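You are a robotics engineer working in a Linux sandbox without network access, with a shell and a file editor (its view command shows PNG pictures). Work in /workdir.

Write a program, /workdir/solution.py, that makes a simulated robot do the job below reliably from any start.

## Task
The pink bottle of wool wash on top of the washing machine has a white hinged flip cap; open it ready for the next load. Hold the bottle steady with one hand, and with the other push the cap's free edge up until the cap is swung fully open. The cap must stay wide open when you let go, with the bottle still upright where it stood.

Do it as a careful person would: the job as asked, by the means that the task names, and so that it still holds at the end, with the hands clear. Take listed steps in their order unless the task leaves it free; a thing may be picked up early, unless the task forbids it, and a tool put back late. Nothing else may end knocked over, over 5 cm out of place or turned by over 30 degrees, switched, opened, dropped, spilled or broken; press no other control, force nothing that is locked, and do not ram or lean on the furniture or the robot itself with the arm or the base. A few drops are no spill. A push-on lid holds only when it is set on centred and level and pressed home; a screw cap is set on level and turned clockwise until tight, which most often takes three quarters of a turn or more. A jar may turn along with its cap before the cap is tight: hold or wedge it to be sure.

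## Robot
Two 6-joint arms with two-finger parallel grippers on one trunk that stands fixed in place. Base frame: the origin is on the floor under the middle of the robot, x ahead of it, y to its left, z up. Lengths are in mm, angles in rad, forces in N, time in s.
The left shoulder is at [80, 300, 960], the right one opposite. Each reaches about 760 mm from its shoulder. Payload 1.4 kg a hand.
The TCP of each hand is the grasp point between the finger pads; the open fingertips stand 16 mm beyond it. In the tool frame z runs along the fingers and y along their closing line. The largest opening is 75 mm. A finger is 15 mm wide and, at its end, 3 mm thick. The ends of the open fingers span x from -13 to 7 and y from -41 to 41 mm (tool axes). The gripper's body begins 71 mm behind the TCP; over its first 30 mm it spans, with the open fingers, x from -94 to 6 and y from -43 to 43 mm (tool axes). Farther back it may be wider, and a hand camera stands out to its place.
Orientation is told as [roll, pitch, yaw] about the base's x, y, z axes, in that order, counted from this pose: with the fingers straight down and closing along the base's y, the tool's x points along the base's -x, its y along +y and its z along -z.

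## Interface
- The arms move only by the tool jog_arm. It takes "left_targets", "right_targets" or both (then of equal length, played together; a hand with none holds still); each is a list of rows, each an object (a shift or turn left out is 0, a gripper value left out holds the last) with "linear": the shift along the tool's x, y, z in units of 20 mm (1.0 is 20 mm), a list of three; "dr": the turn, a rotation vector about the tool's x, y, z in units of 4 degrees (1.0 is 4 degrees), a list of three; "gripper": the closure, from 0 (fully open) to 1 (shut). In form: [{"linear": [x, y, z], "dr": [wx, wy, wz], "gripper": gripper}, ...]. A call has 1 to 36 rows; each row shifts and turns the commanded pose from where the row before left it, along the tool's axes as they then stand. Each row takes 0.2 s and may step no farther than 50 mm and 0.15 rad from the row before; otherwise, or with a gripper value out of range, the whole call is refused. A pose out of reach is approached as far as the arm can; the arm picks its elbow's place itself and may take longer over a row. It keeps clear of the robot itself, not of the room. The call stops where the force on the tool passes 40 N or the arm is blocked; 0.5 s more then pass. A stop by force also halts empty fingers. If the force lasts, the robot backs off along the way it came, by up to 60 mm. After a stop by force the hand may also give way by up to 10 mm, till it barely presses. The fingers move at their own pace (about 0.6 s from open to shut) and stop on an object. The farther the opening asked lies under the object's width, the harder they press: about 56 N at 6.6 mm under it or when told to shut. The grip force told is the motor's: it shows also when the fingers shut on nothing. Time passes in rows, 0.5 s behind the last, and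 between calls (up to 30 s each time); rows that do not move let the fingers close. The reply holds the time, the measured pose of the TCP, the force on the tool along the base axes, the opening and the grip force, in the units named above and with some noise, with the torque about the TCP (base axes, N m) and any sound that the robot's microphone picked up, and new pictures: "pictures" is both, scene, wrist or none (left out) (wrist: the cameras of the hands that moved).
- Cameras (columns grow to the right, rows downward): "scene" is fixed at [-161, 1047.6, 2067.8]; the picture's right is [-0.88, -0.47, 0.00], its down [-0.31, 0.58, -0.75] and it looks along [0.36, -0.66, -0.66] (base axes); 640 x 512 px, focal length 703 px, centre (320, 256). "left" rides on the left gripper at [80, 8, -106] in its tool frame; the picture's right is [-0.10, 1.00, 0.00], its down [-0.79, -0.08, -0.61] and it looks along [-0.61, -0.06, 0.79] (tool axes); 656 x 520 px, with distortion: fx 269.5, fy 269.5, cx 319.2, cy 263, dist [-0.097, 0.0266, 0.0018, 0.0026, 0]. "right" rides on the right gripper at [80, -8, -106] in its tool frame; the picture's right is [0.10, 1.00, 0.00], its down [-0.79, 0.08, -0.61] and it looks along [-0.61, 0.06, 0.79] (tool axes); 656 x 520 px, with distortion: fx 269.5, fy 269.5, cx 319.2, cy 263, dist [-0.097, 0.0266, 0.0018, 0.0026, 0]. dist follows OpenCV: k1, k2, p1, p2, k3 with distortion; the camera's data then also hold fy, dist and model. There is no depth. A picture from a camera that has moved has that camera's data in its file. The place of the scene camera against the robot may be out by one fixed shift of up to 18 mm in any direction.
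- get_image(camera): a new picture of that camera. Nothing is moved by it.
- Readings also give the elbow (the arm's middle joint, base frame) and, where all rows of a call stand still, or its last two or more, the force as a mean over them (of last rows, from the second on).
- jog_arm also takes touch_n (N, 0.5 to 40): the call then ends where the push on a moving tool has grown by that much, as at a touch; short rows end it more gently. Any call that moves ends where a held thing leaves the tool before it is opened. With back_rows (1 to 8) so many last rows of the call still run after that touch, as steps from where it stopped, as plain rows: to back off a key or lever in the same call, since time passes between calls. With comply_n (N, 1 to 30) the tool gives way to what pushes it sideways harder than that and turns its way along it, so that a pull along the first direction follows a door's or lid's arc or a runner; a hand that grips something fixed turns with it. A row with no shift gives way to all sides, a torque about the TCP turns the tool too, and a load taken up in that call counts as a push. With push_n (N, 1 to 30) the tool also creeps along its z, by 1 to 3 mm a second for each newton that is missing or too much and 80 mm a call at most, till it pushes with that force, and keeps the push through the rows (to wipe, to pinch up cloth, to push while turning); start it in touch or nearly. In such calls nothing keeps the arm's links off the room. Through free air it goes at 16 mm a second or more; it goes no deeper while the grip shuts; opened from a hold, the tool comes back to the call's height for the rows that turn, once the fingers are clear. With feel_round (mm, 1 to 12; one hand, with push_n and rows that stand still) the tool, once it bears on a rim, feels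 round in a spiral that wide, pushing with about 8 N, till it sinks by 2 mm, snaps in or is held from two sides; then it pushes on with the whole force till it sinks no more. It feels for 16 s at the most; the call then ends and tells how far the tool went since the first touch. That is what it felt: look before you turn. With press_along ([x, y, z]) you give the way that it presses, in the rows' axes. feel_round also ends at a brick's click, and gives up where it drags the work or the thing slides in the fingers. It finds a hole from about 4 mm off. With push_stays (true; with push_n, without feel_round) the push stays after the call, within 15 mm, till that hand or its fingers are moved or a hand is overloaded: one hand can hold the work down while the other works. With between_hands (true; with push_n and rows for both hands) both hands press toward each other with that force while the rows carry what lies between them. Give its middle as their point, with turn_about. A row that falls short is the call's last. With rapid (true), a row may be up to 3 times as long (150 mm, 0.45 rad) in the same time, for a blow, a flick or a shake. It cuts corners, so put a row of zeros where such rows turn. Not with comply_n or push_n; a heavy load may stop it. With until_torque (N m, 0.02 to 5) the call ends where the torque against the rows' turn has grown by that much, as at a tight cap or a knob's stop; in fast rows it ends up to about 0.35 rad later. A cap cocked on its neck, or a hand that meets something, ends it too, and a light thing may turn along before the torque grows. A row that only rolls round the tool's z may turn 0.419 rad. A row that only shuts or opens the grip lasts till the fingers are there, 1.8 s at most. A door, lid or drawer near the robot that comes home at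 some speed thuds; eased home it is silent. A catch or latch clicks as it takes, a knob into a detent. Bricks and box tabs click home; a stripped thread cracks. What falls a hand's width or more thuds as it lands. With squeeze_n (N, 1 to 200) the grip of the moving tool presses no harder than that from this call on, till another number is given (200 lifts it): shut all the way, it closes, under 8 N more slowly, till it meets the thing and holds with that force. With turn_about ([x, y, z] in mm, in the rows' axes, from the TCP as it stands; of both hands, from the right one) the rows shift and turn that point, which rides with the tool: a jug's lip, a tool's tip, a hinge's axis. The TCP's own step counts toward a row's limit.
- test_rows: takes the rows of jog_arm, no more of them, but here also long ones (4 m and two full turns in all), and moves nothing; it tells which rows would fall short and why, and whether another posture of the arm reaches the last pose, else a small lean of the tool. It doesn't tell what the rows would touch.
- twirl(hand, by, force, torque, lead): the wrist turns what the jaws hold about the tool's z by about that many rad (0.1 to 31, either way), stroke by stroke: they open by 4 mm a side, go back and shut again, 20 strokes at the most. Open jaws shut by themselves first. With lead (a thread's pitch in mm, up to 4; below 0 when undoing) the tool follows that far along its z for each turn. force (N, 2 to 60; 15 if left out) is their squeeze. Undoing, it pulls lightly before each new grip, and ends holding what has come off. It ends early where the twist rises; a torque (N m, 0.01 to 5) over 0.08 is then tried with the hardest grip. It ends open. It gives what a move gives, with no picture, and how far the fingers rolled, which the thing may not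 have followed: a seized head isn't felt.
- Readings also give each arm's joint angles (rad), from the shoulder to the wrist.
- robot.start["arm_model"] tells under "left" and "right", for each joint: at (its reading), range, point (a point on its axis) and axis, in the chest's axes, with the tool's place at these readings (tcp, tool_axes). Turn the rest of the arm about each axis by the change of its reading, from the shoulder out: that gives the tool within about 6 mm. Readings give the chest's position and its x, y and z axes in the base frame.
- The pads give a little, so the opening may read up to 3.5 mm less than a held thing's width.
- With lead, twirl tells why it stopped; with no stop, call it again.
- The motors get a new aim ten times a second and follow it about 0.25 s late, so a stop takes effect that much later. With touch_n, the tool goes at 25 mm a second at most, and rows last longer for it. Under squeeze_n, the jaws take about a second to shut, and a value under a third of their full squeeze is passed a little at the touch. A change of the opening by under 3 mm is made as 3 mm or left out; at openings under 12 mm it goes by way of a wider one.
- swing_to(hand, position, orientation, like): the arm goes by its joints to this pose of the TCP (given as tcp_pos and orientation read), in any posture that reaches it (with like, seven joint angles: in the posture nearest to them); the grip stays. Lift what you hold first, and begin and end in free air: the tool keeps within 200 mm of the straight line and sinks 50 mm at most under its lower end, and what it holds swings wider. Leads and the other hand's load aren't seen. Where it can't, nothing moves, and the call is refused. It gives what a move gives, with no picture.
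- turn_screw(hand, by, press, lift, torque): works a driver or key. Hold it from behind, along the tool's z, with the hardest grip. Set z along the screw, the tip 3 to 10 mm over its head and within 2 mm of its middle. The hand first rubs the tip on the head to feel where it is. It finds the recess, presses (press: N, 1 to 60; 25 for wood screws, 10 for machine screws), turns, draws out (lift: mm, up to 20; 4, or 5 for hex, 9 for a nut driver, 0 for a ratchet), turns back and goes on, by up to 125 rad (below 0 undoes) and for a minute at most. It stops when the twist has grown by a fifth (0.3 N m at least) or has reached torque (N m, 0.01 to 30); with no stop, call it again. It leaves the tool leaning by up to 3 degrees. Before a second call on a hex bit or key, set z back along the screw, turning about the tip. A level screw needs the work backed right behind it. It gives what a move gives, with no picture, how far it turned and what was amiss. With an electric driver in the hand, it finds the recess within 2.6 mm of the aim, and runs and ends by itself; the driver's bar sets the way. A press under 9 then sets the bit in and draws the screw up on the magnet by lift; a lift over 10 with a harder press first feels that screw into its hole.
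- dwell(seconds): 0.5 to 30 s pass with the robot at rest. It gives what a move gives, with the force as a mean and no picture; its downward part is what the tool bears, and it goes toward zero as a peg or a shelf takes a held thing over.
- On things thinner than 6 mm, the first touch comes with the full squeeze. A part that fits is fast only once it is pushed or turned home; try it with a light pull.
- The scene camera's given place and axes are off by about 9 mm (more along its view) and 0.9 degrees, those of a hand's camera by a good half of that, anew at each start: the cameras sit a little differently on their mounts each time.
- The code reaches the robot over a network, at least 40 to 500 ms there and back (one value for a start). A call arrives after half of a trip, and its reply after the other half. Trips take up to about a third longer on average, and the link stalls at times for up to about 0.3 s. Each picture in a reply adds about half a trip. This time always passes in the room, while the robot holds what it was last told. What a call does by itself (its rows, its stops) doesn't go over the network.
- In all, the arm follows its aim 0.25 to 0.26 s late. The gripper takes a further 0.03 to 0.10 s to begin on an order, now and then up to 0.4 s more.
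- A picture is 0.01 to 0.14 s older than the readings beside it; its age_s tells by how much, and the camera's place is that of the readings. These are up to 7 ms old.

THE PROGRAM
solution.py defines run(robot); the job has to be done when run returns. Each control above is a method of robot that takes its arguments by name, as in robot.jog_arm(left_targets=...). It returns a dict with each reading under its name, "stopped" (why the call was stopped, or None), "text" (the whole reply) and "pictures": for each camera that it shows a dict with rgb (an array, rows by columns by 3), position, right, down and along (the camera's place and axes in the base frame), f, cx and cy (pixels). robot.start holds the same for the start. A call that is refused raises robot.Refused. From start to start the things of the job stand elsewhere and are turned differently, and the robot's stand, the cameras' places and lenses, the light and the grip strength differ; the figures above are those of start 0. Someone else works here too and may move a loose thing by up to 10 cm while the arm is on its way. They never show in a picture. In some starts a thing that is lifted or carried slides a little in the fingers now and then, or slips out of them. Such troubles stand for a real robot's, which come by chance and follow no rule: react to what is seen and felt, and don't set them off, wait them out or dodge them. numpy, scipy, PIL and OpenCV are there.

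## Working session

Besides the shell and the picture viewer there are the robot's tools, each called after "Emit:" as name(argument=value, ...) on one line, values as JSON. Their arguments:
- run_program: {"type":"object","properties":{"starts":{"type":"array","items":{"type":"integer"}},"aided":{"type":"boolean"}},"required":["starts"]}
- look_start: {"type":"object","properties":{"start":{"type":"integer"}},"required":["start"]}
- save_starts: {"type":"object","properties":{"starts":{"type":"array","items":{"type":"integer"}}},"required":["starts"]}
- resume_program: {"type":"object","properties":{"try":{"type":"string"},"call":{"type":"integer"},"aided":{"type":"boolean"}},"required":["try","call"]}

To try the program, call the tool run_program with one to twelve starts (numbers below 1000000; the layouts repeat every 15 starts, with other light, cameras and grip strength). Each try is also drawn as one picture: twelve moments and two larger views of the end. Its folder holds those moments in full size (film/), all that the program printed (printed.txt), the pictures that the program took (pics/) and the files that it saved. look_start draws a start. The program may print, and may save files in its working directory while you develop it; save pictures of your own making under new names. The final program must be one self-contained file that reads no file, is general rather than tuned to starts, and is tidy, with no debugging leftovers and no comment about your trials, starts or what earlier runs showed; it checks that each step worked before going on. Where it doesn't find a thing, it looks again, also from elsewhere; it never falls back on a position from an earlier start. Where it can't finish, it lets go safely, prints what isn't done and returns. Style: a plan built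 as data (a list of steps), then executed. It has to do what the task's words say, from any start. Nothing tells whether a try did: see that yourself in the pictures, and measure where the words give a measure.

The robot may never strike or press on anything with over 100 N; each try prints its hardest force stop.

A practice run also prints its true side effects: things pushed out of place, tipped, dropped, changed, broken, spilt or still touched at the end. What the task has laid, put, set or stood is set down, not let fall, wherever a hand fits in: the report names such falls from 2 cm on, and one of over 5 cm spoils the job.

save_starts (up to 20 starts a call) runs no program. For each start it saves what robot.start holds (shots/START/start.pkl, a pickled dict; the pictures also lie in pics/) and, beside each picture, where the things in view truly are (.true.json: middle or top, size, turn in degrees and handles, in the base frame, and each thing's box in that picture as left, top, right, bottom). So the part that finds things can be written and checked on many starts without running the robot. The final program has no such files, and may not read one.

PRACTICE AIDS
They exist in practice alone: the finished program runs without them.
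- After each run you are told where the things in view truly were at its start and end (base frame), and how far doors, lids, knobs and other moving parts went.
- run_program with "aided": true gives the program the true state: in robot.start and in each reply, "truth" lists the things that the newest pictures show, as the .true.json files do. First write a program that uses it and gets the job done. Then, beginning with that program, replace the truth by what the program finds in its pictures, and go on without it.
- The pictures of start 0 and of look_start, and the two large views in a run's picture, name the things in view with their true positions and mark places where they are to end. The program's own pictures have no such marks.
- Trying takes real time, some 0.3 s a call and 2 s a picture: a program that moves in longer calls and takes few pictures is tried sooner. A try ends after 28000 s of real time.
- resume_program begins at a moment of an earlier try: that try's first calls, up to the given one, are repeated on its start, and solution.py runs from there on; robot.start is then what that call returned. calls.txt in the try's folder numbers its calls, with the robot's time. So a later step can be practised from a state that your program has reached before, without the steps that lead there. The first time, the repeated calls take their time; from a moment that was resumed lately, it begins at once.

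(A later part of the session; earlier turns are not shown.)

Emit:
run_program(starts=[0,1,2,3,4,5,6,7])

```text
start 0: the program ran to its end; ended at 12 s after 11 calls; force stops 0; side effects: none; picture: runs/018_start0/film.png
truly, at the start (base frame, mm): wool wash bottle middle [605.0, -130.0, 927.0], turned -116.0 degrees; wool wash flip cap middle [605.0, -130.0, 1007.0], turned to -0.0 degrees (shut 0.0, open 130.0); detergent tablet middle [430.0, -270.0, 858.0], turned 80.0 degrees; detergent tablet middle [510.0, -260.0, 858.0], turned 105.0 degrees; tumble dryer start button middle [324.0, 345.0, 760.0], slid to -0.0 (shut 0.0, open 2.0); washing machine start button middle [344.0, -295.0, 760.0], slid to -0.0 (shut 0.0, open 2.0); washing machine power button middle [344.0, -190.0, 760.0], slid to -0.0 (shut 0.0, open 2.0); tumble dryer power button middle [324.0, 450.0, 760.0], slid to -0.0 (shut 0.0, open 2.0); laundry token middle [620.0, -270.0, 852.0], turned 120.0 degrees; washing machine soap drawer middle [427.0, 146.0, 770.0], slid to 0.0 (shut 0.0, open 200.0); washing machine program dial middle [336.0, -35.0, 776.0], turned to 0.0 degrees (shut 0.0, open 315.0); tumble dryer program dial middle [316.0, 605.0, 776.0], turned to 0.0 degrees (shut 0.0, open 315.0); token tin lid middle [748.0, -250.0, 888.0], turned to -0.0 degrees (shut 0.0, open 100.0); token tin middle [750.0, -250.0, 867.0], turned -95.0 degrees; laundry basket middle [580.0, 600.0, 985.0], turned -90.0 degrees
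truly, at the end (base frame, mm): wool wash bottle middle [605.0, -130.0, 927.0], turned -116.0 degrees; wool wash flip cap middle [605.0, -130.0, 1007.0], turned to -0.0 degrees (shut 0.0, open 130.0); detergent tablet middle [430.0, -270.0, 858.0], turned 80.0 degrees; detergent tablet middle [510.0, -260.0, 858.0], turned 105.0 degrees; washing machine program dial middle [336.0, -35.0, 776.0], turned to 0.0 degrees (shut 0.0, open 315.0); washing machine soap drawer middle [427.0, 146.0, 770.0], slid to 0.0 (shut 0.0, open 200.0); washing machine power button middle [344.0, -190.0, 760.0], slid to -0.0 (shut 0.0, open 2.0); laundry token middle [620.0, -270.0, 852.0], turned 120.0 degrees; washing machine start button middle [344.0, -295.0, 760.0], slid to -0.0 (shut 0.0, open 2.0); tumble dryer start button middle [324.0, 345.0, 760.0], slid to -0.0 (shut 0.0, open 2.0); token tin lid middle [748.0, -250.0, 888.0], turned to -0.0 degrees (shut 0.0, open 100.0)
truly, parts that move: wool wash flip cap turns from 0 (shut) to 130 (open) degrees: -0 at the start, -0 to -0 on the way, -0 at the end; tumble dryer start button slides from 0 (shut) to 2 (open) mm: -0 at the start, -0 to -0 on the way, -0 at the end; washing machine start button slides from 0 (shut) to 2 (open) mm: -0 at the start, -0 to -0 on the way, -0 at the end; washing machine power button slides from 0 (shut) to 2 (open) mm: -0 at the start, -0 to -0 on the way, -0 at the end; tumble dryer power button slides from 0 (shut) to 2 (open) mm: -0 at the start, -0 to -0 on the way, -0 at the end; washing machine soap drawer slides from 0 (shut) to 200 (open) mm: 0 at the start, 0 to 0 on the way, 0 at the end; washing machine program dial turns from 0 (shut) to 315 (open) degrees: 0 at the start, 0 to 0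 on the way, 0 at the end; tumble dryer program dial turns from 0 (shut) to 315 (open) degrees: 0 at the start, 0 to 0 on the way, 0 at the end
shift left [11.2 -2.6 -9.8] [0.2]
shift right [-12.7  -0.    5. ] [0.3]

start 1: the program ran to its end; ended at 14 s after 11 calls; force stops 0; side effects: none; picture: runs/018_start1/film.png
truly, at the start (base frame, mm): wool wash bottle middle [450.0, -133.0, 927.0], turned 157.0 degrees; wool wash flip cap middle [450.0, -133.0, 1007.0], turned to -0.0 degrees (shut 0.0, open 130.0); detergent tablet middle [480.0, -270.0, 858.0], turned 80.0 degrees; washing machine start button middle [394.0, -295.0, 760.0], slid to -0.0 (shut 0.0, open 2.0); tumble dryer start button middle [374.0, 345.0, 760.0], slid to -0.0 (shut 0.0, open 2.0); washing machine power button middle [394.0, -190.0, 760.0], slid to -0.0 (shut 0.0, open 2.0); detergent tablet middle [560.0, -260.0, 858.0], turned 105.0 degrees; tumble dryer power button middle [374.0, 450.0, 760.0], slid to -0.0 (shut 0.0, open 2.0); washing machine soap drawer middle [477.0, 146.0, 770.0], slid to 0.0 (shut 0.0, open 200.0); laundry token middle [670.0, -270.0, 852.0], turned 120.0 degrees; washing machine program dial middle [386.0, -35.0, 776.0], turned to 0.0 degrees (shut 0.0, open 315.0); tumble dryer program dial middle [366.0, 605.0, 776.0], turned to 0.0 degrees (shut 0.0, open 315.0); token tin lid middle [798.0, -250.0, 888.0], turned to -0.0 degrees (shut 0.0, open 100.0); token tin middle [800.0, -250.0, 867.0], turned -95.0 degrees
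truly, at the end (base frame, mm): wool wash bottle middle [450.0, -133.0, 927.0], turned 157.0 degrees; wool wash flip cap middle [450.0, -133.0, 1007.0], turned to -0.0 degrees (shut 0.0, open 130.0); detergent tablet middle [480.0, -270.0, 858.0], turned 80.0 degrees; washing machine program dial middle [386.0, -35.0, 776.0], turned to 0.0 degrees (shut 0.0, open 315.0); detergent tablet middle [560.0, -260.0, 858.0], turned 105.0 degrees; washing machine power button middle [394.0, -190.0, 760.0], slid to -0.0 (shut 0.0, open 2.0); washing machine soap drawer middle [477.0, 146.0, 770.0], slid to 0.0 (shut 0.0, open 200.0); washing machine start button middle [394.0, -295.0, 760.0], slid to -0.0 (shut 0.0, open 2.0); laundry token middle [670.0, -270.0, 852.0], turned 120.0 degrees; tumble dryer start button middle [374.0, 345.0, 760.0], slid to -0.0 (shut 0.0, open 2.0)
truly, parts that move: wool wash flip cap turns from 0 (shut) to 130 (open) degrees: -0 at the start, -0 to -0 on the way, -0 at the end; washing machine start button slides from 0 (shut) to 2 (open) mm: -0 at the start, -0 to -0 on the way, -0 at the end; tumble dryer start button slides from 0 (shut) to 2 (open) mm: -0 at the start, -0 to -0 on the way, -0 at the end; washing machine power button slides from 0 (shut) to 2 (open) mm: -0 at the start, -0 to -0 on the way, -0 at the end; tumble dryer power button slides from 0 (shut) to 2 (open) mm: -0 at the start, -0 to -0 on the way, -0 at the end; washing machine soap drawer slides from 0 (shut) to 200 (open) mm: 0 at the start, 0 to 0 on the way, 0 at the end; washing machine program dial turns from 0 (shut) to 315 (open) degrees: 0 at the start, 0 to 0 on the way, 0 at the end; tumble dryer program dial turns from 0 (shut) to 315 (open) degrees: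 0 at the start, 0 to 0 on the way, 0 at the end
shift left [ 2.2  0.9 -8.1] [0.6]
shift right [ 7.   2.4 -9.1] [0.3]

start 2: the program ran to its end; ended at 11 s after 11 calls; force stops 0; side effects: none; picture: runs/018_start2/film.png
truly, at the start (base frame, mm): wool wash bottle middle [454.0, -35.0, 927.0], turned -152.0 degrees; wool wash flip cap middle [454.0, -35.0, 1007.0], turned to -0.0 degrees (shut 0.0, open 130.0); detergent tablet middle [480.0, -320.0, 858.0], turned 80.0 degrees; washing machine start button middle [394.0, -345.0, 760.0], slid to -0.0 (shut 0.0, open 2.0); washing machine power button middle [394.0, -240.0, 760.0], slid to -0.0 (shut 0.0, open 2.0); tumble dryer start button middle [374.0, 295.0, 760.0], slid to -0.0 (shut 0.0, open 2.0); detergent tablet middle [560.0, -310.0, 858.0], turned 105.0 degrees; tumble dryer power button middle [374.0, 400.0, 760.0], slid to -0.0 (shut 0.0, open 2.0); washing machine program dial middle [386.0, -85.0, 776.0], turned to 0.0 degrees (shut 0.0, open 315.0); laundry token middle [670.0, -320.0, 852.0], turned 120.0 degrees; tumble dryer program dial middle [366.0, 555.0, 776.0], turned to 0.0 degrees (shut 0.0, open 315.0); washing machine soap drawer middle [477.0, 96.0, 770.0], slid to 0.0 (shut 0.0, open 200.0); token tin lid middle [798.0, -300.0, 888.0], turned to -0.0 degrees (shut 0.0, open 100.0); token tin middle [800.0, -300.0, 867.0], turned -95.0 degrees; laundry basket middle [630.0, 550.0, 985.0], turned -90.0 degrees
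truly, at the end (base frame, mm): wool wash bottle middle [454.0, -35.0, 927.0], turned -152.0 degrees; wool wash flip cap middle [454.0, -35.0, 1007.0], turned to -0.0 degrees (shut 0.0, open 130.0); washing machine program dial middle [386.0, -85.0, 776.0], turned to 0.0 degrees (shut 0.0, open 315.0); detergent tablet middle [480.0, -320.0, 858.0], turned 80.0 degrees; washing machine soap drawer middle [477.0, 96.0, 770.0], slid to 0.0 (shut 0.0, open 200.0); detergent tablet middle [560.0, -310.0, 858.0], turned 105.0 degrees; washing machine power button middle [394.0, -240.0, 760.0], slid to -0.0 (shut 0.0, open 2.0); tumble dryer start button middle [374.0, 295.0, 760.0], slid to -0.0 (shut 0.0, open 2.0); washing machine start button middle [394.0, -345.0, 760.0], slid to -0.0 (shut 0.0, open 2.0); laundry token middle [670.0, -320.0, 852.0], turned 120.0 degrees; tumble dryer power button middle [374.0, 400.0, 760.0], slid to -0.0 (shut 0.0, open 2.0)
truly, parts that move: wool wash flip cap turns from 0 (shut) to 130 (open) degrees: -0 at the start, -0 to -0 on the way, -0 at the end; washing machine start button slides from 0 (shut) to 2 (open) mm: -0 at the start, -0 to -0 on the way, -0 at the end; washing machine power button slides from 0 (shut) to 2 (open) mm: -0 at the start, -0 to -0 on the way, -0 at the end; tumble dryer start button slides from 0 (shut) to 2 (open) mm: -0 at the start, -0 to -0 on the way, -0 at the end; tumble dryer power button slides from 0 (shut) to 2 (open) mm: -0 at the start, -0 to -0 on the way, -0 at the end; washing machine program dial turns from 0 (shut) to 315 (open) degrees: 0 at the start, 0 to 0 on the way, 0 at the end; tumble dryer program dial turns from 0 (shut) to 315 (open) degrees: 0 at the start, 0 to 0 on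 the way, 0 at the end; washing machine soap drawer slides from 0 (shut) to 200 (open) mm: 0 at the start, 0 to 0 on the way, 0 at the end
shift left [-3.4 -1.6  4.3] [0.1]
shift right [ 2.2 -2.  -9.1] [0.5]

start 3: the program ran to its end; ended at 15 s after 11 calls; force stops 0; side effects: none; picture: runs/018_start3/film.png
truly, at the start (base frame, mm): wool wash bottle middle [595.0, 47.0, 927.0], turned 23.0 degrees; wool wash flip cap middle [595.0, 47.0, 1007.0], turned to -0.0 degrees (shut 0.0, open 130.0); detergent tablet middle [480.0, -320.0, 858.0], turned 80.0 degrees; washing machine start button middle [394.0, -345.0, 760.0], slid to -0.0 (shut 0.0, open 2.0); washing machine power button middle [394.0, -240.0, 760.0], slid to -0.0 (shut 0.0, open 2.0); tumble dryer start button middle [374.0, 295.0, 760.0], slid to -0.0 (shut 0.0, open 2.0); detergent tablet middle [560.0, -310.0, 858.0], turned 105.0 degrees; tumble dryer power button middle [374.0, 400.0, 760.0], slid to -0.0 (shut 0.0, open 2.0); washing machine program dial middle [386.0, -85.0, 776.0], turned to 0.0 degrees (shut 0.0, open 315.0); laundry token middle [670.0, -320.0, 852.0], turned 120.0 degrees; tumble dryer program dial middle [366.0, 555.0, 776.0], turned to 0.0 degrees (shut 0.0, open 315.0); washing machine soap drawer middle [477.0, 96.0, 770.0], slid to 0.0 (shut 0.0, open 200.0); token tin lid middle [798.0, -300.0, 888.0], turned to -0.0 degrees (shut 0.0, open 100.0); token tin middle [800.0, -300.0, 867.0], turned -95.0 degrees; laundry basket middle [630.0, 550.0, 985.0], turned -90.0 degrees
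truly, at the end (base frame, mm): wool wash bottle middle [595.0, 47.0, 927.0], turned 23.0 degrees; wool wash flip cap middle [595.0, 47.0, 1007.0], turned to -0.0 degrees (shut 0.0, open 130.0); washing machine program dial middle [386.0, -85.0, 776.0], turned to 0.0 degrees (shut 0.0, open 315.0); detergent tablet middle [480.0, -320.0, 858.0], turned 80.0 degrees; washing machine soap drawer middle [477.0, 96.0, 770.0], slid to 0.0 (shut 0.0, open 200.0); detergent tablet middle [560.0, -310.0, 858.0], turned 105.0 degrees; washing machine power button middle [394.0, -240.0, 760.0], slid to -0.0 (shut 0.0, open 2.0); tumble dryer start button middle [374.0, 295.0, 760.0], slid to -0.0 (shut 0.0, open 2.0); washing machine start button middle [394.0, -345.0, 760.0], slid to -0.0 (shut 0.0, open 2.0); laundry token middle [670.0, -320.0, 852.0], turned 120.0 degrees; tumble dryer power button middle [374.0, 400.0, 760.0], slid to -0.0 (shut 0.0, open 2.0)
truly, parts that move: wool wash flip cap turns from 0 (shut) to 130 (open) degrees: -0 at the start, -0 to -0 on the way, -0 at the end; washing machine start button slides from 0 (shut) to 2 (open) mm: -0 at the start, -0 to -0 on the way, -0 at the end; washing machine power button slides from 0 (shut) to 2 (open) mm: -0 at the start, -0 to -0 on the way, -0 at the end; tumble dryer start button slides from 0 (shut) to 2 (open) mm: -0 at the start, -0 to -0 on the way, -0 at the end; tumble dryer power button slides from 0 (shut) to 2 (open) mm: -0 at the start, -0 to -0 on the way, -0 at the end; washing machine program dial turns from 0 (shut) to 315 (open) degrees: 0 at the start, 0 to 0 on the way, 0 at the end; tumble dryer program dial turns from 0 (shut) to 315 (open) degrees: 0 at the start, 0 to 0 on the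 way, 0 at the end; washing machine soap drawer slides from 0 (shut) to 200 (open) mm: 0 at the start, 0 to 0 on the way, 0 at the end
shift left [11.7  1.1 -4.4] [0.7]
shift right [-4.1  0.1  2.7] [0.9]

start 4: the program ran to its end; ended at 15 s after 11 calls; force stops 0; side effects: none; picture: runs/018_start4/film.png
truly, at the start (base frame, mm): wool wash bottle middle [536.0, -68.0, 927.0], turned 162.0 degrees; wool wash flip cap middle [536.0, -68.0, 1007.0], turned to -0.0 degrees (shut 0.0, open 130.0); detergent tablet middle [480.0, -270.0, 858.0], turned 80.0 degrees; washing machine start button middle [394.0, -295.0, 760.0], slid to -0.0 (shut 0.0, open 2.0); tumble dryer start button middle [374.0, 345.0, 760.0], slid to -0.0 (shut 0.0, open 2.0); washing machine power button middle [394.0, -190.0, 760.0], slid to -0.0 (shut 0.0, open 2.0); detergent tablet middle [560.0, -260.0, 858.0], turned 105.0 degrees; tumble dryer power button middle [374.0, 450.0, 760.0], slid to -0.0 (shut 0.0, open 2.0); washing machine soap drawer middle [477.0, 146.0, 770.0], slid to 0.0 (shut 0.0, open 200.0); laundry token middle [670.0, -270.0, 852.0], turned 120.0 degrees; washing machine program dial middle [386.0, -35.0, 776.0], turned to 0.0 degrees (shut 0.0, open 315.0); tumble dryer program dial middle [366.0, 605.0, 776.0], turned to 0.0 degrees (shut 0.0, open 315.0); token tin lid middle [798.0, -250.0, 888.0], turned to -0.0 degrees (shut 0.0, open 100.0); token tin middle [800.0, -250.0, 867.0], turned -95.0 degrees; laundry basket middle [630.0, 600.0, 985.0], turned -90.0 degrees
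truly, at the end (base frame, mm): wool wash bottle middle [536.0, -68.0, 927.0], turned 162.0 degrees; wool wash flip cap middle [536.0, -68.0, 1007.0], turned to -0.0 degrees (shut 0.0, open 130.0); detergent tablet middle [480.0, -270.0, 858.0], turned 80.0 degrees; detergent tablet middle [560.0, -260.0, 858.0], turned 105.0 degrees; washing machine program dial middle [386.0, -35.0, 776.0], turned to 0.0 degrees (shut 0.0, open 315.0); washing machine power button middle [394.0, -190.0, 760.0], slid to -0.0 (shut 0.0, open 2.0); washing machine soap drawer middle [477.0, 146.0, 770.0], slid to 0.0 (shut 0.0, open 200.0); washing machine start button middle [394.0, -295.0, 760.0], slid to -0.0 (shut 0.0, open 2.0); laundry token middle [670.0, -270.0, 852.0], turned 120.0 degrees; tumble dryer start button middle [374.0, 345.0, 760.0], slid to -0.0 (shut 0.0, open 2.0)
truly, parts that move: wool wash flip cap turns from 0 (shut) to 130 (open) degrees: -0 at the start, -0 to -0 on the way, -0 at the end; washing machine start button slides from 0 (shut) to 2 (open) mm: -0 at the start, -0 to -0 on the way, -0 at the end; tumble dryer start button slides from 0 (shut) to 2 (open) mm: -0 at the start, -0 to -0 on the way, -0 at the end; washing machine power button slides from 0 (shut) to 2 (open) mm: -0 at the start, -0 to -0 on the way, -0 at the end; tumble dryer power button slides from 0 (shut) to 2 (open) mm: -0 at the start, -0 to -0 on the way, -0 at the end; washing machine soap drawer slides from 0 (shut) to 200 (open) mm: 0 at the start, 0 to 0 on the way, 0 at the end; washing machine program dial turns from 0 (shut) to 315 (open) degrees: 0 at the start, 0 to 0 on the way, 0 at the end; tumble dryer program dial turns from 0 (shut) to 315 (open) degrees: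 0 at the start, 0 to 0 on the way, 0 at the end
shift left [ 6.7 -1.2  1. ] [0.7]
shift right [-7.6  5.8  6.9] [0.6]

start 5: the program ran to its end; ended at 14 s after 11 calls; force stops 0; side effects: none; picture: runs/018_start5/film.png
truly, at the start (base frame, mm): wool wash bottle middle [500.0, -103.0, 927.0], turned 144.0 degrees; wool wash flip cap middle [500.0, -103.0, 1007.0], turned to -0.0 degrees (shut 0.0, open 130.0); washing machine start button middle [444.0, -295.0, 760.0], slid to -0.0 (shut 0.0, open 2.0); tumble dryer start button middle [424.0, 345.0, 760.0], slid to -0.0 (shut 0.0, open 2.0); detergent tablet middle [530.0, -270.0, 858.0], turned 80.0 degrees; washing machine power button middle [444.0, -190.0, 760.0], slid to -0.0 (shut 0.0, open 2.0); tumble dryer power button middle [424.0, 450.0, 760.0], slid to -0.0 (shut 0.0, open 2.0); detergent tablet middle [610.0, -260.0, 858.0], turned 105.0 degrees; washing machine soap drawer middle [527.0, 146.0, 770.0], slid to 0.0 (shut 0.0, open 200.0); washing machine program dial middle [436.0, -35.0, 776.0], turned to 0.0 degrees (shut 0.0, open 315.0); tumble dryer program dial middle [416.0, 605.0, 776.0], turned to 0.0 degrees (shut 0.0, open 315.0); laundry token middle [720.0, -270.0, 852.0], turned 120.0 degrees; laundry basket middle [680.0, 600.0, 985.0], turned -90.0 degrees
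truly, at the end (base frame, mm): wool wash bottle middle [500.0, -103.0, 927.0], turned 144.0 degrees; wool wash flip cap middle [500.0, -103.0, 1007.0], turned to -0.0 degrees (shut 0.0, open 130.0); detergent tablet middle [530.0, -270.0, 858.0], turned 80.0 degrees; washing machine program dial middle [436.0, -35.0, 776.0], turned to 0.0 degrees (shut 0.0, open 315.0); washing machine soap drawer middle [527.0, 146.0, 770.0], slid to 0.0 (shut 0.0, open 200.0); washing machine power button middle [444.0, -190.0, 760.0], slid to -0.0 (shut 0.0, open 2.0); detergent tablet middle [610.0, -260.0, 858.0], turned 105.0 degrees; washing machine start button middle [444.0, -295.0, 760.0], slid to -0.0 (shut 0.0, open 2.0); tumble dryer start button middle [424.0, 345.0, 760.0], slid to -0.0 (shut 0.0, open 2.0); laundry token middle [720.0, -270.0, 852.0], turned 120.0 degrees
truly, parts that move: wool wash flip cap turns from 0 (shut) to 130 (open) degrees: -0 at the start, -0 to -0 on the way, -0 at the end; washing machine start button slides from 0 (shut) to 2 (open) mm: -0 at the start, -0 to -0 on the way, -0 at the end; tumble dryer start button slides from 0 (shut) to 2 (open) mm: -0 at the start, -0 to -0 on the way, -0 at the end; washing machine power button slides from 0 (shut) to 2 (open) mm: -0 at the start, -0 to -0 on the way, -0 at the end; tumble dryer power button slides from 0 (shut) to 2 (open) mm: -0 at the start, -0 to -0 on the way, -0 at the end; washing machine soap drawer slides from 0 (shut) to 200 (open) mm: 0 at the start, 0 to 0 on the way, 0 at the end; washing machine program dial turns from 0 (shut) to 315 (open) degrees: 0 at the start, 0 to 0 on the way, 0 at the end; tumble dryer program dial turns from 0 (shut) to 315 (open) degrees: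 0 at the start, 0 to 0 on the way, 0 at the end
shift left [ 4.8  0.3 -3.5] [0.2]
shift right [-6.8 -0.4  3. ] [0.9]

start 6: the program ran to its end; ended at 14 s after 11 calls; force stops 0; side effects: none; picture: runs/018_start6/film.png
truly, at the start (base frame, mm): wool wash bottle middle [479.0, 18.0, 927.0], turned -168.0 degrees; wool wash flip cap middle [479.0, 18.0, 1007.0], turned to -0.0 degrees (shut 0.0, open 130.0); detergent tablet middle [480.0, -270.0, 858.0], turned 80.0 degrees; washing machine start button middle [394.0, -295.0, 760.0], slid to -0.0 (shut 0.0, open 2.0); tumble dryer start button middle [374.0, 345.0, 760.0], slid to -0.0 (shut 0.0, open 2.0); washing machine power button middle [394.0, -190.0, 760.0], slid to -0.0 (shut 0.0, open 2.0); detergent tablet middle [560.0, -260.0, 858.0], turned 105.0 degrees; tumble dryer power button middle [374.0, 450.0, 760.0], slid to -0.0 (shut 0.0, open 2.0); washing machine soap drawer middle [477.0, 146.0, 770.0], slid to 0.0 (shut 0.0, open 200.0); laundry token middle [670.0, -270.0, 852.0], turned 120.0 degrees; washing machine program dial middle [386.0, -35.0, 776.0], turned to 0.0 degrees (shut 0.0, open 315.0); tumble dryer program dial middle [366.0, 605.0, 776.0], turned to 0.0 degrees (shut 0.0, open 315.0); token tin lid middle [798.0, -250.0, 888.0], turned to -0.0 degrees (shut 0.0, open 100.0); token tin middle [800.0, -250.0, 867.0], turned -95.0 degrees
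truly, at the end (base frame, mm): wool wash bottle middle [479.0, 18.0, 927.0], turned -168.0 degrees; wool wash flip cap middle [479.0, 18.0, 1007.0], turned to -0.0 degrees (shut 0.0, open 130.0); detergent tablet middle [480.0, -270.0, 858.0], turned 80.0 degrees; detergent tablet middle [560.0, -260.0, 858.0], turned 105.0 degrees; washing machine program dial middle [386.0, -35.0, 776.0], turned to 0.0 degrees (shut 0.0, open 315.0); washing machine power button middle [394.0, -190.0, 760.0], slid to -0.0 (shut 0.0, open 2.0); washing machine soap drawer middle [477.0, 146.0, 770.0], slid to 0.0 (shut 0.0, open 200.0); washing machine start button middle [394.0, -295.0, 760.0], slid to -0.0 (shut 0.0, open 2.0); laundry token middle [670.0, -270.0, 852.0], turned 120.0 degrees; tumble dryer start button middle [374.0, 345.0, 760.0], slid to -0.0 (shut 0.0, open 2.0)
truly, parts that move: wool wash flip cap turns from 0 (shut) to 130 (open) degrees: -0 at the start, -0 to -0 on the way, -0 at the end; washing machine start button slides from 0 (shut) to 2 (open) mm: -0 at the start, -0 to -0 on the way, -0 at the end; tumble dryer start button slides from 0 (shut) to 2 (open) mm: -0 at the start, -0 to -0 on the way, -0 at the end; washing machine power button slides from 0 (shut) to 2 (open) mm: -0 at the start, -0 to -0 on the way, -0 at the end; tumble dryer power button slides from 0 (shut) to 2 (open) mm: -0 at the start, -0 to -0 on the way, -0 at the end; washing machine soap drawer slides from 0 (shut) to 200 (open) mm: 0 at the start, 0 to 0 on the way, 0 at the end; washing machine program dial turns from 0 (shut) to 315 (open) degrees: 0 at the start, 0 to 0 on the way, 0 at the end; tumble dryer program dial turns from 0 (shut) to 315 (open) degrees: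 0 at the start, 0 to 0 on the way, 0 at the end
shift left [ 0.7 -5.3 -2.5] [0.2]
shift right [ 9.6  0.3 -7.9] [0.4]

start 7: the program ran to its end; ended at 11 s after 11 calls; force stops 0; side effects: none; picture: runs/018_start7/film.png
truly, at the start (base frame, mm): wool wash bottle middle [491.0, -84.0, 927.0], turned -180.0 degrees; wool wash flip cap middle [491.0, -84.0, 1007.0], turned to -0.0 degrees (shut 0.0, open 130.0); detergent tablet middle [430.0, -270.0, 858.0], turned 80.0 degrees; detergent tablet middle [510.0, -260.0, 858.0], turned 105.0 degrees; tumble dryer start button middle [324.0, 345.0, 760.0], slid to -0.0 (shut 0.0, open 2.0); washing machine start button middle [344.0, -295.0, 760.0], slid to -0.0 (shut 0.0, open 2.0); washing machine power button middle [344.0, -190.0, 760.0], slid to -0.0 (shut 0.0, open 2.0); tumble dryer power button middle [324.0, 450.0, 760.0], slid to -0.0 (shut 0.0, open 2.0); washing machine soap drawer middle [427.0, 146.0, 770.0], slid to 0.0 (shut 0.0, open 200.0); laundry token middle [620.0, -270.0, 852.0], turned 120.0 degrees; washing machine program dial middle [336.0, -35.0, 776.0], turned to 0.0 degrees (shut 0.0, open 315.0); tumble dryer program dial middle [316.0, 605.0, 776.0], turned to 0.0 degrees (shut 0.0, open 315.0); token tin lid middle [748.0, -250.0, 888.0], turned to -0.0 degrees (shut 0.0, open 100.0); token tin middle [750.0, -250.0, 867.0], turned -95.0 degrees; laundry basket middle [580.0, 600.0, 985.0], turned -90.0 degrees
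truly, at the end (base frame, mm): wool wash bottle middle [491.0, -84.0, 927.0], turned -180.0 degrees; wool wash flip cap middle [491.0, -84.0, 1007.0], turned to -0.0 degrees (shut 0.0, open 130.0); detergent tablet middle [430.0, -270.0, 858.0], turned 80.0 degrees; detergent tablet middle [510.0, -260.0, 858.0], turned 105.0 degrees; washing machine program dial middle [336.0, -35.0, 776.0], turned to 0.0 degrees (shut 0.0, open 315.0); washing machine soap drawer middle [427.0, 146.0, 770.0], slid to 0.0 (shut 0.0, open 200.0); washing machine power button middle [344.0, -190.0, 760.0], slid to -0.0 (shut 0.0, open 2.0); laundry token middle [620.0, -270.0, 852.0], turned 120.0 degrees; washing machine start button middle [344.0, -295.0, 760.0], slid to -0.0 (shut 0.0, open 2.0); tumble dryer start button middle [324.0, 345.0, 760.0], slid to -0.0 (shut 0.0, open 2.0); token tin lid middle [748.0, -250.0, 888.0], turned to -0.0 degrees (shut 0.0, open 100.0)
truly, parts that move: wool wash flip cap turns from 0 (shut) to 130 (open) degrees: -0 at the start, -0 to -0 on the way, -0 at the end; tumble dryer start button slides from 0 (shut) to 2 (open) mm: -0 at the start, -0 to -0 on the way, -0 at the end; washing machine start button slides from 0 (shut) to 2 (open) mm: -0 at the start, -0 to -0 on the way, -0 at the end; washing machine power button slides from 0 (shut) to 2 (open) mm: -0 at the start, -0 to -0 on the way, -0 at the end; tumble dryer power button slides from 0 (shut) to 2 (open) mm: -0 at the start, -0 to -0 on the way, -0 at the end; washing machine soap drawer slides from 0 (shut) to 200 (open) mm: 0 at the start, 0 to 0 on the way, 0 at the end; washing machine program dial turns from 0 (shut) to 315 (open) degrees: 0 at the start, 0 to 0 on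 the way, 0 at the end; tumble dryer program dial turns from 0 (shut) to 315 (open) degrees: 0 at the start, 0 to 0 on the way, 0 at the end
shift left [-4.8 -3.8  1.2] [0.4]
shift right [-0.7  1.7 -2. ] [0.5]
```

Emit:
run_program(starts=[8,9,10,11,12,13,14])

```text
start 8: the program ran to its end; ended at 12 s after 11 calls; force stops 0; side effects: none; picture: runs/019_start8/film.png
truly, at the start (base frame, mm): wool wash bottle middle [433.0, 116.0, 927.0], turned 80.0 degrees; wool wash flip cap middle [433.0, 116.0, 1007.0], turned to -0.0 degrees (shut 0.0, open 130.0); detergent tablet middle [480.0, -220.0, 858.0], turned 80.0 degrees; washing machine start button middle [394.0, -245.0, 760.0], slid to -0.0 (shut 0.0, open 2.0); tumble dryer start button middle [374.0, 395.0, 760.0], slid to -0.0 (shut 0.0, open 2.0); washing machine soap drawer middle [477.0, 196.0, 770.0], slid to 0.0 (shut 0.0, open 200.0); detergent tablet middle [560.0, -210.0, 858.0], turned 105.0 degrees; washing machine power button middle [394.0, -140.0, 760.0], slid to -0.0 (shut 0.0, open 2.0); tumble dryer power button middle [374.0, 500.0, 760.0], slid to -0.0 (shut 0.0, open 2.0); laundry token middle [670.0, -220.0, 852.0], turned 120.0 degrees; washing machine program dial middle [386.0, 15.0, 776.0], turned to 0.0 degrees (shut 0.0, open 315.0); tumble dryer program dial middle [366.0, 655.0, 776.0], turned to 0.0 degrees (shut 0.0, open 315.0); token tin lid middle [798.0, -200.0, 888.0], turned to -0.0 degrees (shut 0.0, open 100.0); token tin middle [800.0, -200.0, 867.0], turned -95.0 degrees; laundry basket middle [630.0, 650.0, 985.0], turned -90.0 degrees
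truly, at the end (base frame, mm): wool wash bottle middle [433.0, 116.0, 927.0], turned 80.0 degrees; wool wash flip cap middle [433.0, 116.0, 1007.0], turned to -0.0 degrees (shut 0.0, open 130.0); detergent tablet middle [480.0, -220.0, 858.0], turned 80.0 degrees; detergent tablet middle [560.0, -210.0, 858.0], turned 105.0 degrees; washing machine program dial middle [386.0, 15.0, 776.0], turned to 0.0 degrees (shut 0.0, open 315.0); washing machine power button middle [394.0, -140.0, 760.0], slid to -0.0 (shut 0.0, open 2.0); washing machine soap drawer middle [477.0, 196.0, 770.0], slid to 0.0 (shut 0.0, open 200.0); washing machine start button middle [394.0, -245.0, 760.0], slid to -0.0 (shut 0.0, open 2.0); laundry token middle [670.0, -220.0, 852.0], turned 120.0 degrees; tumble dryer start button middle [374.0, 395.0, 760.0], slid to -0.0 (shut 0.0, open 2.0)
truly, parts that move: wool wash flip cap turns from 0 (shut) to 130 (open) degrees: -0 at the start, -0 to -0 on the way, -0 at the end; washing machine start button slides from 0 (shut) to 2 (open) mm: -0 at the start, -0 to -0 on the way, -0 at the end; tumble dryer start button slides from 0 (shut) to 2 (open) mm: -0 at the start, -0 to -0 on the way, -0 at the end; washing machine soap drawer slides from 0 (shut) to 200 (open) mm: 0 at the start, 0 to 0 on the way, 0 at the end; washing machine power button slides from 0 (shut) to 2 (open) mm: -0 at the start, -0 to -0 on the way, -0 at the end; tumble dryer power button slides from 0 (shut) to 2 (open) mm: -0 at the start, -0 to -0 on the way, -0 at the end; washing machine program dial turns from 0 (shut) to 315 (open) degrees: 0 at the start, 0 to 0 on the way, 0 at the end; tumble dryer program dial turns from 0 (shut) to 315 (open) degrees: 0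 at the start, 0 to 0 on the way, 0 at the end
shift left [-6.2  0.2  4.8] [0.7]
shift right [-2.3  7.2 -4.8] [0.2]

start 9: the program ran to its end; ended at 13 s after 11 calls; force stops 0; side effects: none; picture: runs/019_start9/film.png
truly, at the start (base frame, mm): wool wash bottle middle [585.0, -73.0, 927.0], turned -116.0 degrees; wool wash flip cap middle [585.0, -73.0, 1007.0], turned to -0.0 degrees (shut 0.0, open 130.0); detergent tablet middle [480.0, -320.0, 858.0], turned 80.0 degrees; washing machine start button middle [394.0, -345.0, 760.0], slid to -0.0 (shut 0.0, open 2.0); washing machine power button middle [394.0, -240.0, 760.0], slid to -0.0 (shut 0.0, open 2.0); tumble dryer start button middle [374.0, 295.0, 760.0], slid to -0.0 (shut 0.0, open 2.0); detergent tablet middle [560.0, -310.0, 858.0], turned 105.0 degrees; tumble dryer power button middle [374.0, 400.0, 760.0], slid to -0.0 (shut 0.0, open 2.0); washing machine program dial middle [386.0, -85.0, 776.0], turned to 0.0 degrees (shut 0.0, open 315.0); laundry token middle [670.0, -320.0, 852.0], turned 120.0 degrees; tumble dryer program dial middle [366.0, 555.0, 776.0], turned to 0.0 degrees (shut 0.0, open 315.0); washing machine soap drawer middle [477.0, 96.0, 770.0], slid to 0.0 (shut 0.0, open 200.0); token tin lid middle [798.0, -300.0, 888.0], turned to -0.0 degrees (shut 0.0, open 100.0); token tin middle [800.0, -300.0, 867.0], turned -95.0 degrees; laundry basket middle [630.0, 550.0, 985.0], turned -90.0 degrees
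truly, at the end (base frame, mm): wool wash bottle middle [585.0, -73.0, 927.0], turned -116.0 degrees; wool wash flip cap middle [585.0, -73.0, 1007.0], turned to -0.0 degrees (shut 0.0, open 130.0); washing machine program dial middle [386.0, -85.0, 776.0], turned to 0.0 degrees (shut 0.0, open 315.0); detergent tablet middle [480.0, -320.0, 858.0], turned 80.0 degrees; washing machine soap drawer middle [477.0, 96.0, 770.0], slid to 0.0 (shut 0.0, open 200.0); detergent tablet middle [560.0, -310.0, 858.0], turned 105.0 degrees; washing machine power button middle [394.0, -240.0, 760.0], slid to -0.0 (shut 0.0, open 2.0); tumble dryer start button middle [374.0, 295.0, 760.0], slid to -0.0 (shut 0.0, open 2.0); washing machine start button middle [394.0, -345.0, 760.0], slid to -0.0 (shut 0.0, open 2.0); laundry token middle [670.0, -320.0, 852.0], turned 120.0 degrees; tumble dryer power button middle [374.0, 400.0, 760.0], slid to -0.0 (shut 0.0, open 2.0)
truly, parts that move: wool wash flip cap turns from 0 (shut) to 130 (open) degrees: -0 at the start, -0 to -0 on the way, -0 at the end; washing machine start button slides from 0 (shut) to 2 (open) mm: -0 at the start, -0 to -0 on the way, -0 at the end; washing machine power button slides from 0 (shut) to 2 (open) mm: -0 at the start, -0 to -0 on the way, -0 at the end; tumble dryer start button slides from 0 (shut) to 2 (open) mm: -0 at the start, -0 to -0 on the way, -0 at the end; tumble dryer power button slides from 0 (shut) to 2 (open) mm: -0 at the start, -0 to -0 on the way, -0 at the end; washing machine program dial turns from 0 (shut) to 315 (open) degrees: 0 at the start, 0 to 0 on the way, 0 at the end; tumble dryer program dial turns from 0 (shut) to 315 (open) degrees: 0 at the start, 0 to 0 on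 the way, 0 at the end; washing machine soap drawer slides from 0 (shut) to 200 (open) mm: 0 at the start, 0 to 0 on the way, 0 at the end
shift left [ 5.3 -4.8 -1.6] [0.1]
shift right [8.3 1.1 4.6] [0.9]

start 10: the program ran to its end; ended at 12 s after 11 calls; force stops 0; side effects: none; picture: runs/019_start10/film.png
truly, at the start (base frame, mm): wool wash bottle middle [614.0, 119.0, 927.0], turned -23.0 degrees; wool wash flip cap middle [614.0, 119.0, 1007.0], turned to -0.0 degrees (shut 0.0, open 130.0); detergent tablet middle [480.0, -220.0, 858.0], turned 80.0 degrees; washing machine start button middle [394.0, -245.0, 760.0], slid to -0.0 (shut 0.0, open 2.0); tumble dryer start button middle [374.0, 395.0, 760.0], slid to -0.0 (shut 0.0, open 2.0); washing machine soap drawer middle [477.0, 196.0, 770.0], slid to 0.0 (shut 0.0, open 200.0); detergent tablet middle [560.0, -210.0, 858.0], turned 105.0 degrees; washing machine power button middle [394.0, -140.0, 760.0], slid to -0.0 (shut 0.0, open 2.0); tumble dryer power button middle [374.0, 500.0, 760.0], slid to -0.0 (shut 0.0, open 2.0); laundry token middle [670.0, -220.0, 852.0], turned 120.0 degrees; washing machine program dial middle [386.0, 15.0, 776.0], turned to 0.0 degrees (shut 0.0, open 315.0); token tin lid middle [798.0, -200.0, 888.0], turned to -0.0 degrees (shut 0.0, open 100.0); token tin middle [800.0, -200.0, 867.0], turned -95.0 degrees; laundry basket middle [630.0, 650.0, 985.0], turned -90.0 degrees; spin dryer lever middle [519.0, -610.0, 581.0], turned to -0.0 degrees (shut 0.0, open 90.0)
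truly, at the end (base frame, mm): wool wash bottle middle [614.0, 119.0, 927.0], turned -23.0 degrees; wool wash flip cap middle [614.0, 119.0, 1007.0], turned to -0.0 degrees (shut 0.0, open 130.0); detergent tablet middle [480.0, -220.0, 858.0], turned 80.0 degrees; detergent tablet middle [560.0, -210.0, 858.0], turned 105.0 degrees; washing machine power button middle [394.0, -140.0, 760.0], slid to -0.0 (shut 0.0, open 2.0); washing machine program dial middle [386.0, 15.0, 776.0], turned to 0.0 degrees (shut 0.0, open 315.0); washing machine soap drawer middle [477.0, 196.0, 770.0], slid to 0.0 (shut 0.0, open 200.0); washing machine start button middle [394.0, -245.0, 760.0], slid to -0.0 (shut 0.0, open 2.0); laundry token middle [670.0, -220.0, 852.0], turned 120.0 degrees; tumble dryer start button middle [374.0, 395.0, 760.0], slid to -0.0 (shut 0.0, open 2.0)
truly, parts that move: wool wash flip cap turns from 0 (shut) to 130 (open) degrees: -0 at the start, -0 to -0 on the way, -0 at the end; washing machine start button slides from 0 (shut) to 2 (open) mm: -0 at the start, -0 to -0 on the way, -0 at the end; tumble dryer start button slides from 0 (shut) to 2 (open) mm: -0 at the start, -0 to -0 on the way, -0 at the end; washing machine soap drawer slides from 0 (shut) to 200 (open) mm: 0 at the start, 0 to 0 on the way, 0 at the end; washing machine power button slides from 0 (shut) to 2 (open) mm: -0 at the start, -0 to -0 on the way, -0 at the end; tumble dryer power button slides from 0 (shut) to 2 (open) mm: -0 at the start, -0 to -0 on the way, -0 at the end; washing machine program dial turns from 0 (shut) to 315 (open) degrees: 0 at the start, 0 to 0 on the way, 0 at the end; token tin lid turns from 0 (shut) to 100 (open) degrees: -0 at the start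, -0 to -0 on the way, -0 at the end
shift left [ 0.6 -1.8  2. ] [0.8]
shift right [ 9.2  5.8 -2.1] [0.]

start 11: the program ran to its end; ended at 15 s after 11 calls; force stops 0; side effects: none; picture: runs/019_start11/film.png
truly, at the start (base frame, mm): wool wash bottle middle [464.0, 81.0, 927.0], turned 10.0 degrees; wool wash flip cap middle [464.0, 81.0, 1007.0], turned to -0.0 degrees (shut 0.0, open 130.0); washing machine start button middle [394.0, -245.0, 760.0], slid to -0.0 (shut 0.0, open 2.0); tumble dryer start button middle [374.0, 395.0, 760.0], slid to -0.0 (shut 0.0, open 2.0); washing machine soap drawer middle [477.0, 196.0, 770.0], slid to 0.0 (shut 0.0, open 200.0); detergent tablet middle [560.0, -210.0, 858.0], turned 105.0 degrees; washing machine power button middle [394.0, -140.0, 760.0], slid to -0.0 (shut 0.0, open 2.0); tumble dryer power button middle [374.0, 500.0, 760.0], slid to -0.0 (shut 0.0, open 2.0); washing machine program dial middle [386.0, 15.0, 776.0], turned to 0.0 degrees (shut 0.0, open 315.0); tumble dryer program dial middle [366.0, 655.0, 776.0], turned to 0.0 degrees (shut 0.0, open 315.0); token tin lid middle [798.0, -200.0, 888.0], turned to -0.0 degrees (shut 0.0, open 100.0); token tin middle [800.0, -200.0, 867.0], turned -95.0 degrees; laundry basket middle [630.0, 650.0, 985.0], turned -90.0 degrees; spin dryer lever middle [519.0, -610.0, 581.0], turned to -0.0 degrees (shut 0.0, open 90.0)
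truly, at the end (base frame, mm): wool wash bottle middle [464.0, 81.0, 927.0], turned 10.0 degrees; wool wash flip cap middle [464.0, 81.0, 1007.0], turned to -0.0 degrees (shut 0.0, open 130.0); detergent tablet middle [480.0, -220.0, 858.0], turned 80.0 degrees; detergent tablet middle [560.0, -210.0, 858.0], turned 105.0 degrees; washing machine power button middle [394.0, -140.0, 760.0], slid to -0.0 (shut 0.0, open 2.0); washing machine program dial middle [386.0, 15.0, 776.0], turned to 0.0 degrees (shut 0.0, open 315.0); washing machine soap drawer middle [477.0, 196.0, 770.0], slid to 0.0 (shut 0.0, open 200.0); washing machine start button middle [394.0, -245.0, 760.0], slid to -0.0 (shut 0.0, open 2.0); laundry token middle [670.0, -220.0, 852.0], turned 120.0 degrees; tumble dryer start button middle [374.0, 395.0, 760.0], slid to -0.0 (shut 0.0, open 2.0)
truly, parts that move: wool wash flip cap turns from 0 (shut) to 130 (open) degrees: -0 at the start, -0 to -0 on the way, -0 at the end; washing machine start button slides from 0 (shut) to 2 (open) mm: -0 at the start, -0 to -0 on the way, -0 at the end; tumble dryer start button slides from 0 (shut) to 2 (open) mm: -0 at the start, -0 to -0 on the way, -0 at the end; washing machine soap drawer slides from 0 (shut) to 200 (open) mm: 0 at the start, 0 to 0 on the way, 0 at the end; washing machine power button slides from 0 (shut) to 2 (open) mm: -0 at the start, -0 to -0 on the way, -0 at the end; tumble dryer power button slides from 0 (shut) to 2 (open) mm: -0 at the start, -0 to -0 on the way, -0 at the end; washing machine program dial turns from 0 (shut) to 315 (open) degrees: 0 at the start, 0 to 0 on the way, 0 at the end; tumble dryer program dial turns from 0 (shut) to 315 (open) degrees: 0 at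 the start, 0 to 0 on the way, 0 at the end
shift left [ 6.1 -2.5 -4.5] [0.5]
shift right [  4.6   0.2 -10. ] [0.8]

start 12: the program ran to its end; ended at 14 s after 11 calls; force stops 0; side effects: none; picture: runs/019_start12/film.png
truly, at the start (base frame, mm): wool wash bottle middle [516.0, 133.0, 927.0], turned -72.0 degrees; wool wash flip cap middle [516.0, 133.0, 1007.0], turned to -0.0 degrees (shut 0.0, open 130.0); detergent tablet middle [480.0, -220.0, 858.0], turned 80.0 degrees; washing machine start button middle [394.0, -245.0, 760.0], slid to -0.0 (shut 0.0, open 2.0); tumble dryer start button middle [374.0, 395.0, 760.0], slid to -0.0 (shut 0.0, open 2.0); washing machine soap drawer middle [477.0, 196.0, 770.0], slid to 0.0 (shut 0.0, open 200.0); detergent tablet middle [560.0, -210.0, 858.0], turned 105.0 degrees; washing machine power button middle [394.0, -140.0, 760.0], slid to -0.0 (shut 0.0, open 2.0); tumble dryer power button middle [374.0, 500.0, 760.0], slid to -0.0 (shut 0.0, open 2.0); laundry token middle [670.0, -220.0, 852.0], turned 120.0 degrees; washing machine program dial middle [386.0, 15.0, 776.0], turned to 0.0 degrees (shut 0.0, open 315.0); tumble dryer program dial middle [366.0, 655.0, 776.0], turned to 0.0 degrees (shut 0.0, open 315.0); token tin lid middle [798.0, -200.0, 888.0], turned to -0.0 degrees (shut 0.0, open 100.0); token tin middle [800.0, -200.0, 867.0], turned -95.0 degrees; laundry basket middle [630.0, 650.0, 985.0], turned -90.0 degrees
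truly, at the end (base frame, mm): wool wash bottle middle [516.0, 133.0, 927.0], turned -72.0 degrees; wool wash flip cap middle [516.0, 133.0, 1007.0], turned to -0.0 degrees (shut 0.0, open 130.0); detergent tablet middle [480.0, -220.0, 858.0], turned 80.0 degrees; detergent tablet middle [560.0, -210.0, 858.0], turned 105.0 degrees; washing machine program dial middle [386.0, 15.0, 776.0], turned to 0.0 degrees (shut 0.0, open 315.0); washing machine power button middle [394.0, -140.0, 760.0], slid to -0.0 (shut 0.0, open 2.0); washing machine soap drawer middle [477.0, 196.0, 770.0], slid to 0.0 (shut 0.0, open 200.0); washing machine start button middle [394.0, -245.0, 760.0], slid to -0.0 (shut 0.0, open 2.0); laundry token middle [670.0, -220.0, 852.0], turned 120.0 degrees; tumble dryer start button middle [374.0, 395.0, 760.0], slid to -0.0 (shut 0.0, open 2.0)
truly, parts that move: wool wash flip cap turns from 0 (shut) to 130 (open) degrees: -0 at the start, -0 to -0 on the way, -0 at the end; washing machine start button slides from 0 (shut) to 2 (open) mm: -0 at the start, -0 to -0 on the way, -0 at the end; tumble dryer start button slides from 0 (shut) to 2 (open) mm: -0 at the start, -0 to -0 on the way, -0 at the end; washing machine soap drawer slides from 0 (shut) to 200 (open) mm: 0 at the start, 0 to 0 on the way, 0 at the end; washing machine power button slides from 0 (shut) to 2 (open) mm: -0 at the start, -0 to -0 on the way, -0 at the end; tumble dryer power button slides from 0 (shut) to 2 (open) mm: -0 at the start, -0 to -0 on the way, -0 at the end; washing machine program dial turns from 0 (shut) to 315 (open) degrees: 0 at the start, 0 to 0 on the way, 0 at the end; tumble dryer program dial turns from 0 (shut) to 315 (open) degrees: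 0 at the start, 0 to 0 on the way, 0 at the end
shift left [ 2.2 -1.6  1.1] [0.4]
shift right [-1.6 -1.5 -3. ] [0.4]

start 13: the program ran to its end; ended at 11 s after 11 calls; force stops 0; side effects: none; picture: runs/019_start13/film.png
truly, at the start (base frame, mm): wool wash bottle middle [591.0, -23.0, 927.0], turned -152.0 degrees; wool wash flip cap middle [591.0, -23.0, 1007.0], turned to -0.0 degrees (shut 0.0, open 130.0); detergent tablet middle [430.0, -270.0, 858.0], turned 80.0 degrees; detergent tablet middle [510.0, -260.0, 858.0], turned 105.0 degrees; washing machine start button middle [344.0, -295.0, 760.0], slid to -0.0 (shut 0.0, open 2.0); tumble dryer start button middle [324.0, 345.0, 760.0], slid to -0.0 (shut 0.0, open 2.0); washing machine power button middle [344.0, -190.0, 760.0], slid to -0.0 (shut 0.0, open 2.0); tumble dryer power button middle [324.0, 450.0, 760.0], slid to -0.0 (shut 0.0, open 2.0); washing machine soap drawer middle [427.0, 146.0, 770.0], slid to 0.0 (shut 0.0, open 200.0); laundry token middle [620.0, -270.0, 852.0], turned 120.0 degrees; washing machine program dial middle [336.0, -35.0, 776.0], turned to 0.0 degrees (shut 0.0, open 315.0); tumble dryer program dial middle [316.0, 605.0, 776.0], turned to 0.0 degrees (shut 0.0, open 315.0); token tin lid middle [748.0, -250.0, 888.0], turned to -0.0 degrees (shut 0.0, open 100.0); token tin middle [750.0, -250.0, 867.0], turned -95.0 degrees; laundry basket middle [580.0, 600.0, 985.0], turned -90.0 degrees
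truly, at the end (base frame, mm): wool wash bottle middle [591.0, -23.0, 927.0], turned -152.0 degrees; wool wash flip cap middle [591.0, -23.0, 1007.0], turned to -0.0 degrees (shut 0.0, open 130.0); detergent tablet middle [430.0, -270.0, 858.0], turned 80.0 degrees; detergent tablet middle [510.0, -260.0, 858.0], turned 105.0 degrees; washing machine soap drawer middle [427.0, 146.0, 770.0], slid to 0.0 (shut 0.0, open 200.0); washing machine program dial middle [336.0, -35.0, 776.0], turned to 0.0 degrees (shut 0.0, open 315.0); washing machine power button middle [344.0, -190.0, 760.0], slid to -0.0 (shut 0.0, open 2.0); laundry token middle [620.0, -270.0, 852.0], turned 120.0 degrees; washing machine start button middle [344.0, -295.0, 760.0], slid to -0.0 (shut 0.0, open 2.0); tumble dryer start button middle [324.0, 345.0, 760.0], slid to -0.0 (shut 0.0, open 2.0)
truly, parts that move: wool wash flip cap turns from 0 (shut) to 130 (open) degrees: -0 at the start, -0 to -0 on the way, -0 at the end; washing machine start button slides from 0 (shut) to 2 (open) mm: -0 at the start, -0 to -0 on the way, -0 at the end; tumble dryer start button slides from 0 (shut) to 2 (open) mm: -0 at the start, -0 to -0 on the way, -0 at the end; washing machine power button slides from 0 (shut) to 2 (open) mm: -0 at the start, -0 to -0 on the way, -0 at the end; tumble dryer power button slides from 0 (shut) to 2 (open) mm: -0 at the start, -0 to -0 on the way, -0 at the end; washing machine soap drawer slides from 0 (shut) to 200 (open) mm: 0 at the start, 0 to 0 on the way, 0 at the end; washing machine program dial turns from 0 (shut) to 315 (open) degrees: 0 at the start, 0 to 0 on the way, 0 at the end; tumble dryer program dial turns from 0 (shut) to 315 (open) degrees: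 0 at the start, 0 to 0 on the way, 0 at the end
shift left [ 4.8 -4.9 -3.7] [0.6]
shift right [ 1.  -0.7  6.4] [0.3]

start 14: the program ran to its end; ended at 14 s after 11 calls; force stops 0; side effects: none; picture: runs/019_start14/film.png
truly, at the start (base frame, mm): wool wash bottle middle [470.0, 22.0, 927.0], turned -158.0 degrees; wool wash flip cap middle [470.0, 22.0, 1007.0], turned to -0.0 degrees (shut 0.0, open 130.0); detergent tablet middle [480.0, -270.0, 858.0], turned 80.0 degrees; washing machine start button middle [394.0, -295.0, 760.0], slid to -0.0 (shut 0.0, open 2.0); tumble dryer start button middle [374.0, 345.0, 760.0], slid to -0.0 (shut 0.0, open 2.0); washing machine power button middle [394.0, -190.0, 760.0], slid to -0.0 (shut 0.0, open 2.0); detergent tablet middle [560.0, -260.0, 858.0], turned 105.0 degrees; tumble dryer power button middle [374.0, 450.0, 760.0], slid to -0.0 (shut 0.0, open 2.0); washing machine soap drawer middle [477.0, 146.0, 770.0], slid to 0.0 (shut 0.0, open 200.0); washing machine program dial middle [386.0, -35.0, 776.0], turned to 0.0 degrees (shut 0.0, open 315.0); tumble dryer program dial middle [366.0, 605.0, 776.0], turned to 0.0 degrees (shut 0.0, open 315.0); token tin lid middle [798.0, -250.0, 888.0], turned to -0.0 degrees (shut 0.0, open 100.0); token tin middle [800.0, -250.0, 867.0], turned -95.0 degrees
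truly, at the end (base frame, mm): wool wash bottle middle [470.0, 22.0, 927.0], turned -158.0 degrees; wool wash flip cap middle [470.0, 22.0, 1007.0], turned to -0.0 degrees (shut 0.0, open 130.0); detergent tablet middle [480.0, -270.0, 858.0], turned 80.0 degrees; washing machine program dial middle [386.0, -35.0, 776.0], turned to 0.0 degrees (shut 0.0, open 315.0); detergent tablet middle [560.0, -260.0, 858.0], turned 105.0 degrees; washing machine soap drawer middle [477.0, 146.0, 770.0], slid to 0.0 (shut 0.0, open 200.0); washing machine power button middle [394.0, -190.0, 760.0], slid to -0.0 (shut 0.0, open 2.0); washing machine start button middle [394.0, -295.0, 760.0], slid to -0.0 (shut 0.0, open 2.0); tumble dryer start button middle [374.0, 345.0, 760.0], slid to -0.0 (shut 0.0, open 2.0); laundry token middle [670.0, -270.0, 852.0], turned 120.0 degrees
truly, parts that move: wool wash flip cap turns from 0 (shut) to 130 (open) degrees: -0 at the start, -0 to -0 on the way, -0 at the end; washing machine start button slides from 0 (shut) to 2 (open) mm: -0 at the start, -0 to -0 on the way, -0 at the end; tumble dryer start button slides from 0 (shut) to 2 (open) mm: -0 at the start, -0 to -0 on the way, -0 at the end; washing machine power button slides from 0 (shut) to 2 (open) mm: -0 at the start, -0 to -0 on the way, -0 at the end; tumble dryer power button slides from 0 (shut) to 2 (open) mm: -0 at the start, -0 to -0 on the way, -0 at the end; washing machine soap drawer slides from 0 (shut) to 200 (open) mm: 0 at the start, 0 to 0 on the way, 0 at the end; washing machine program dial turns from 0 (shut) to 315 (open) degrees: 0 at the start, 0 to 0 on the way, 0 at the end; tumble dryer program dial turns from 0 (shut) to 315 (open) degrees: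 0 at the start, 0 to 0 on the way, 0 at the end
shift left [ 4.9  0.2 -8.5] [0.1]
shift right [-2.6 -4.6  2.3] [0.2]
```

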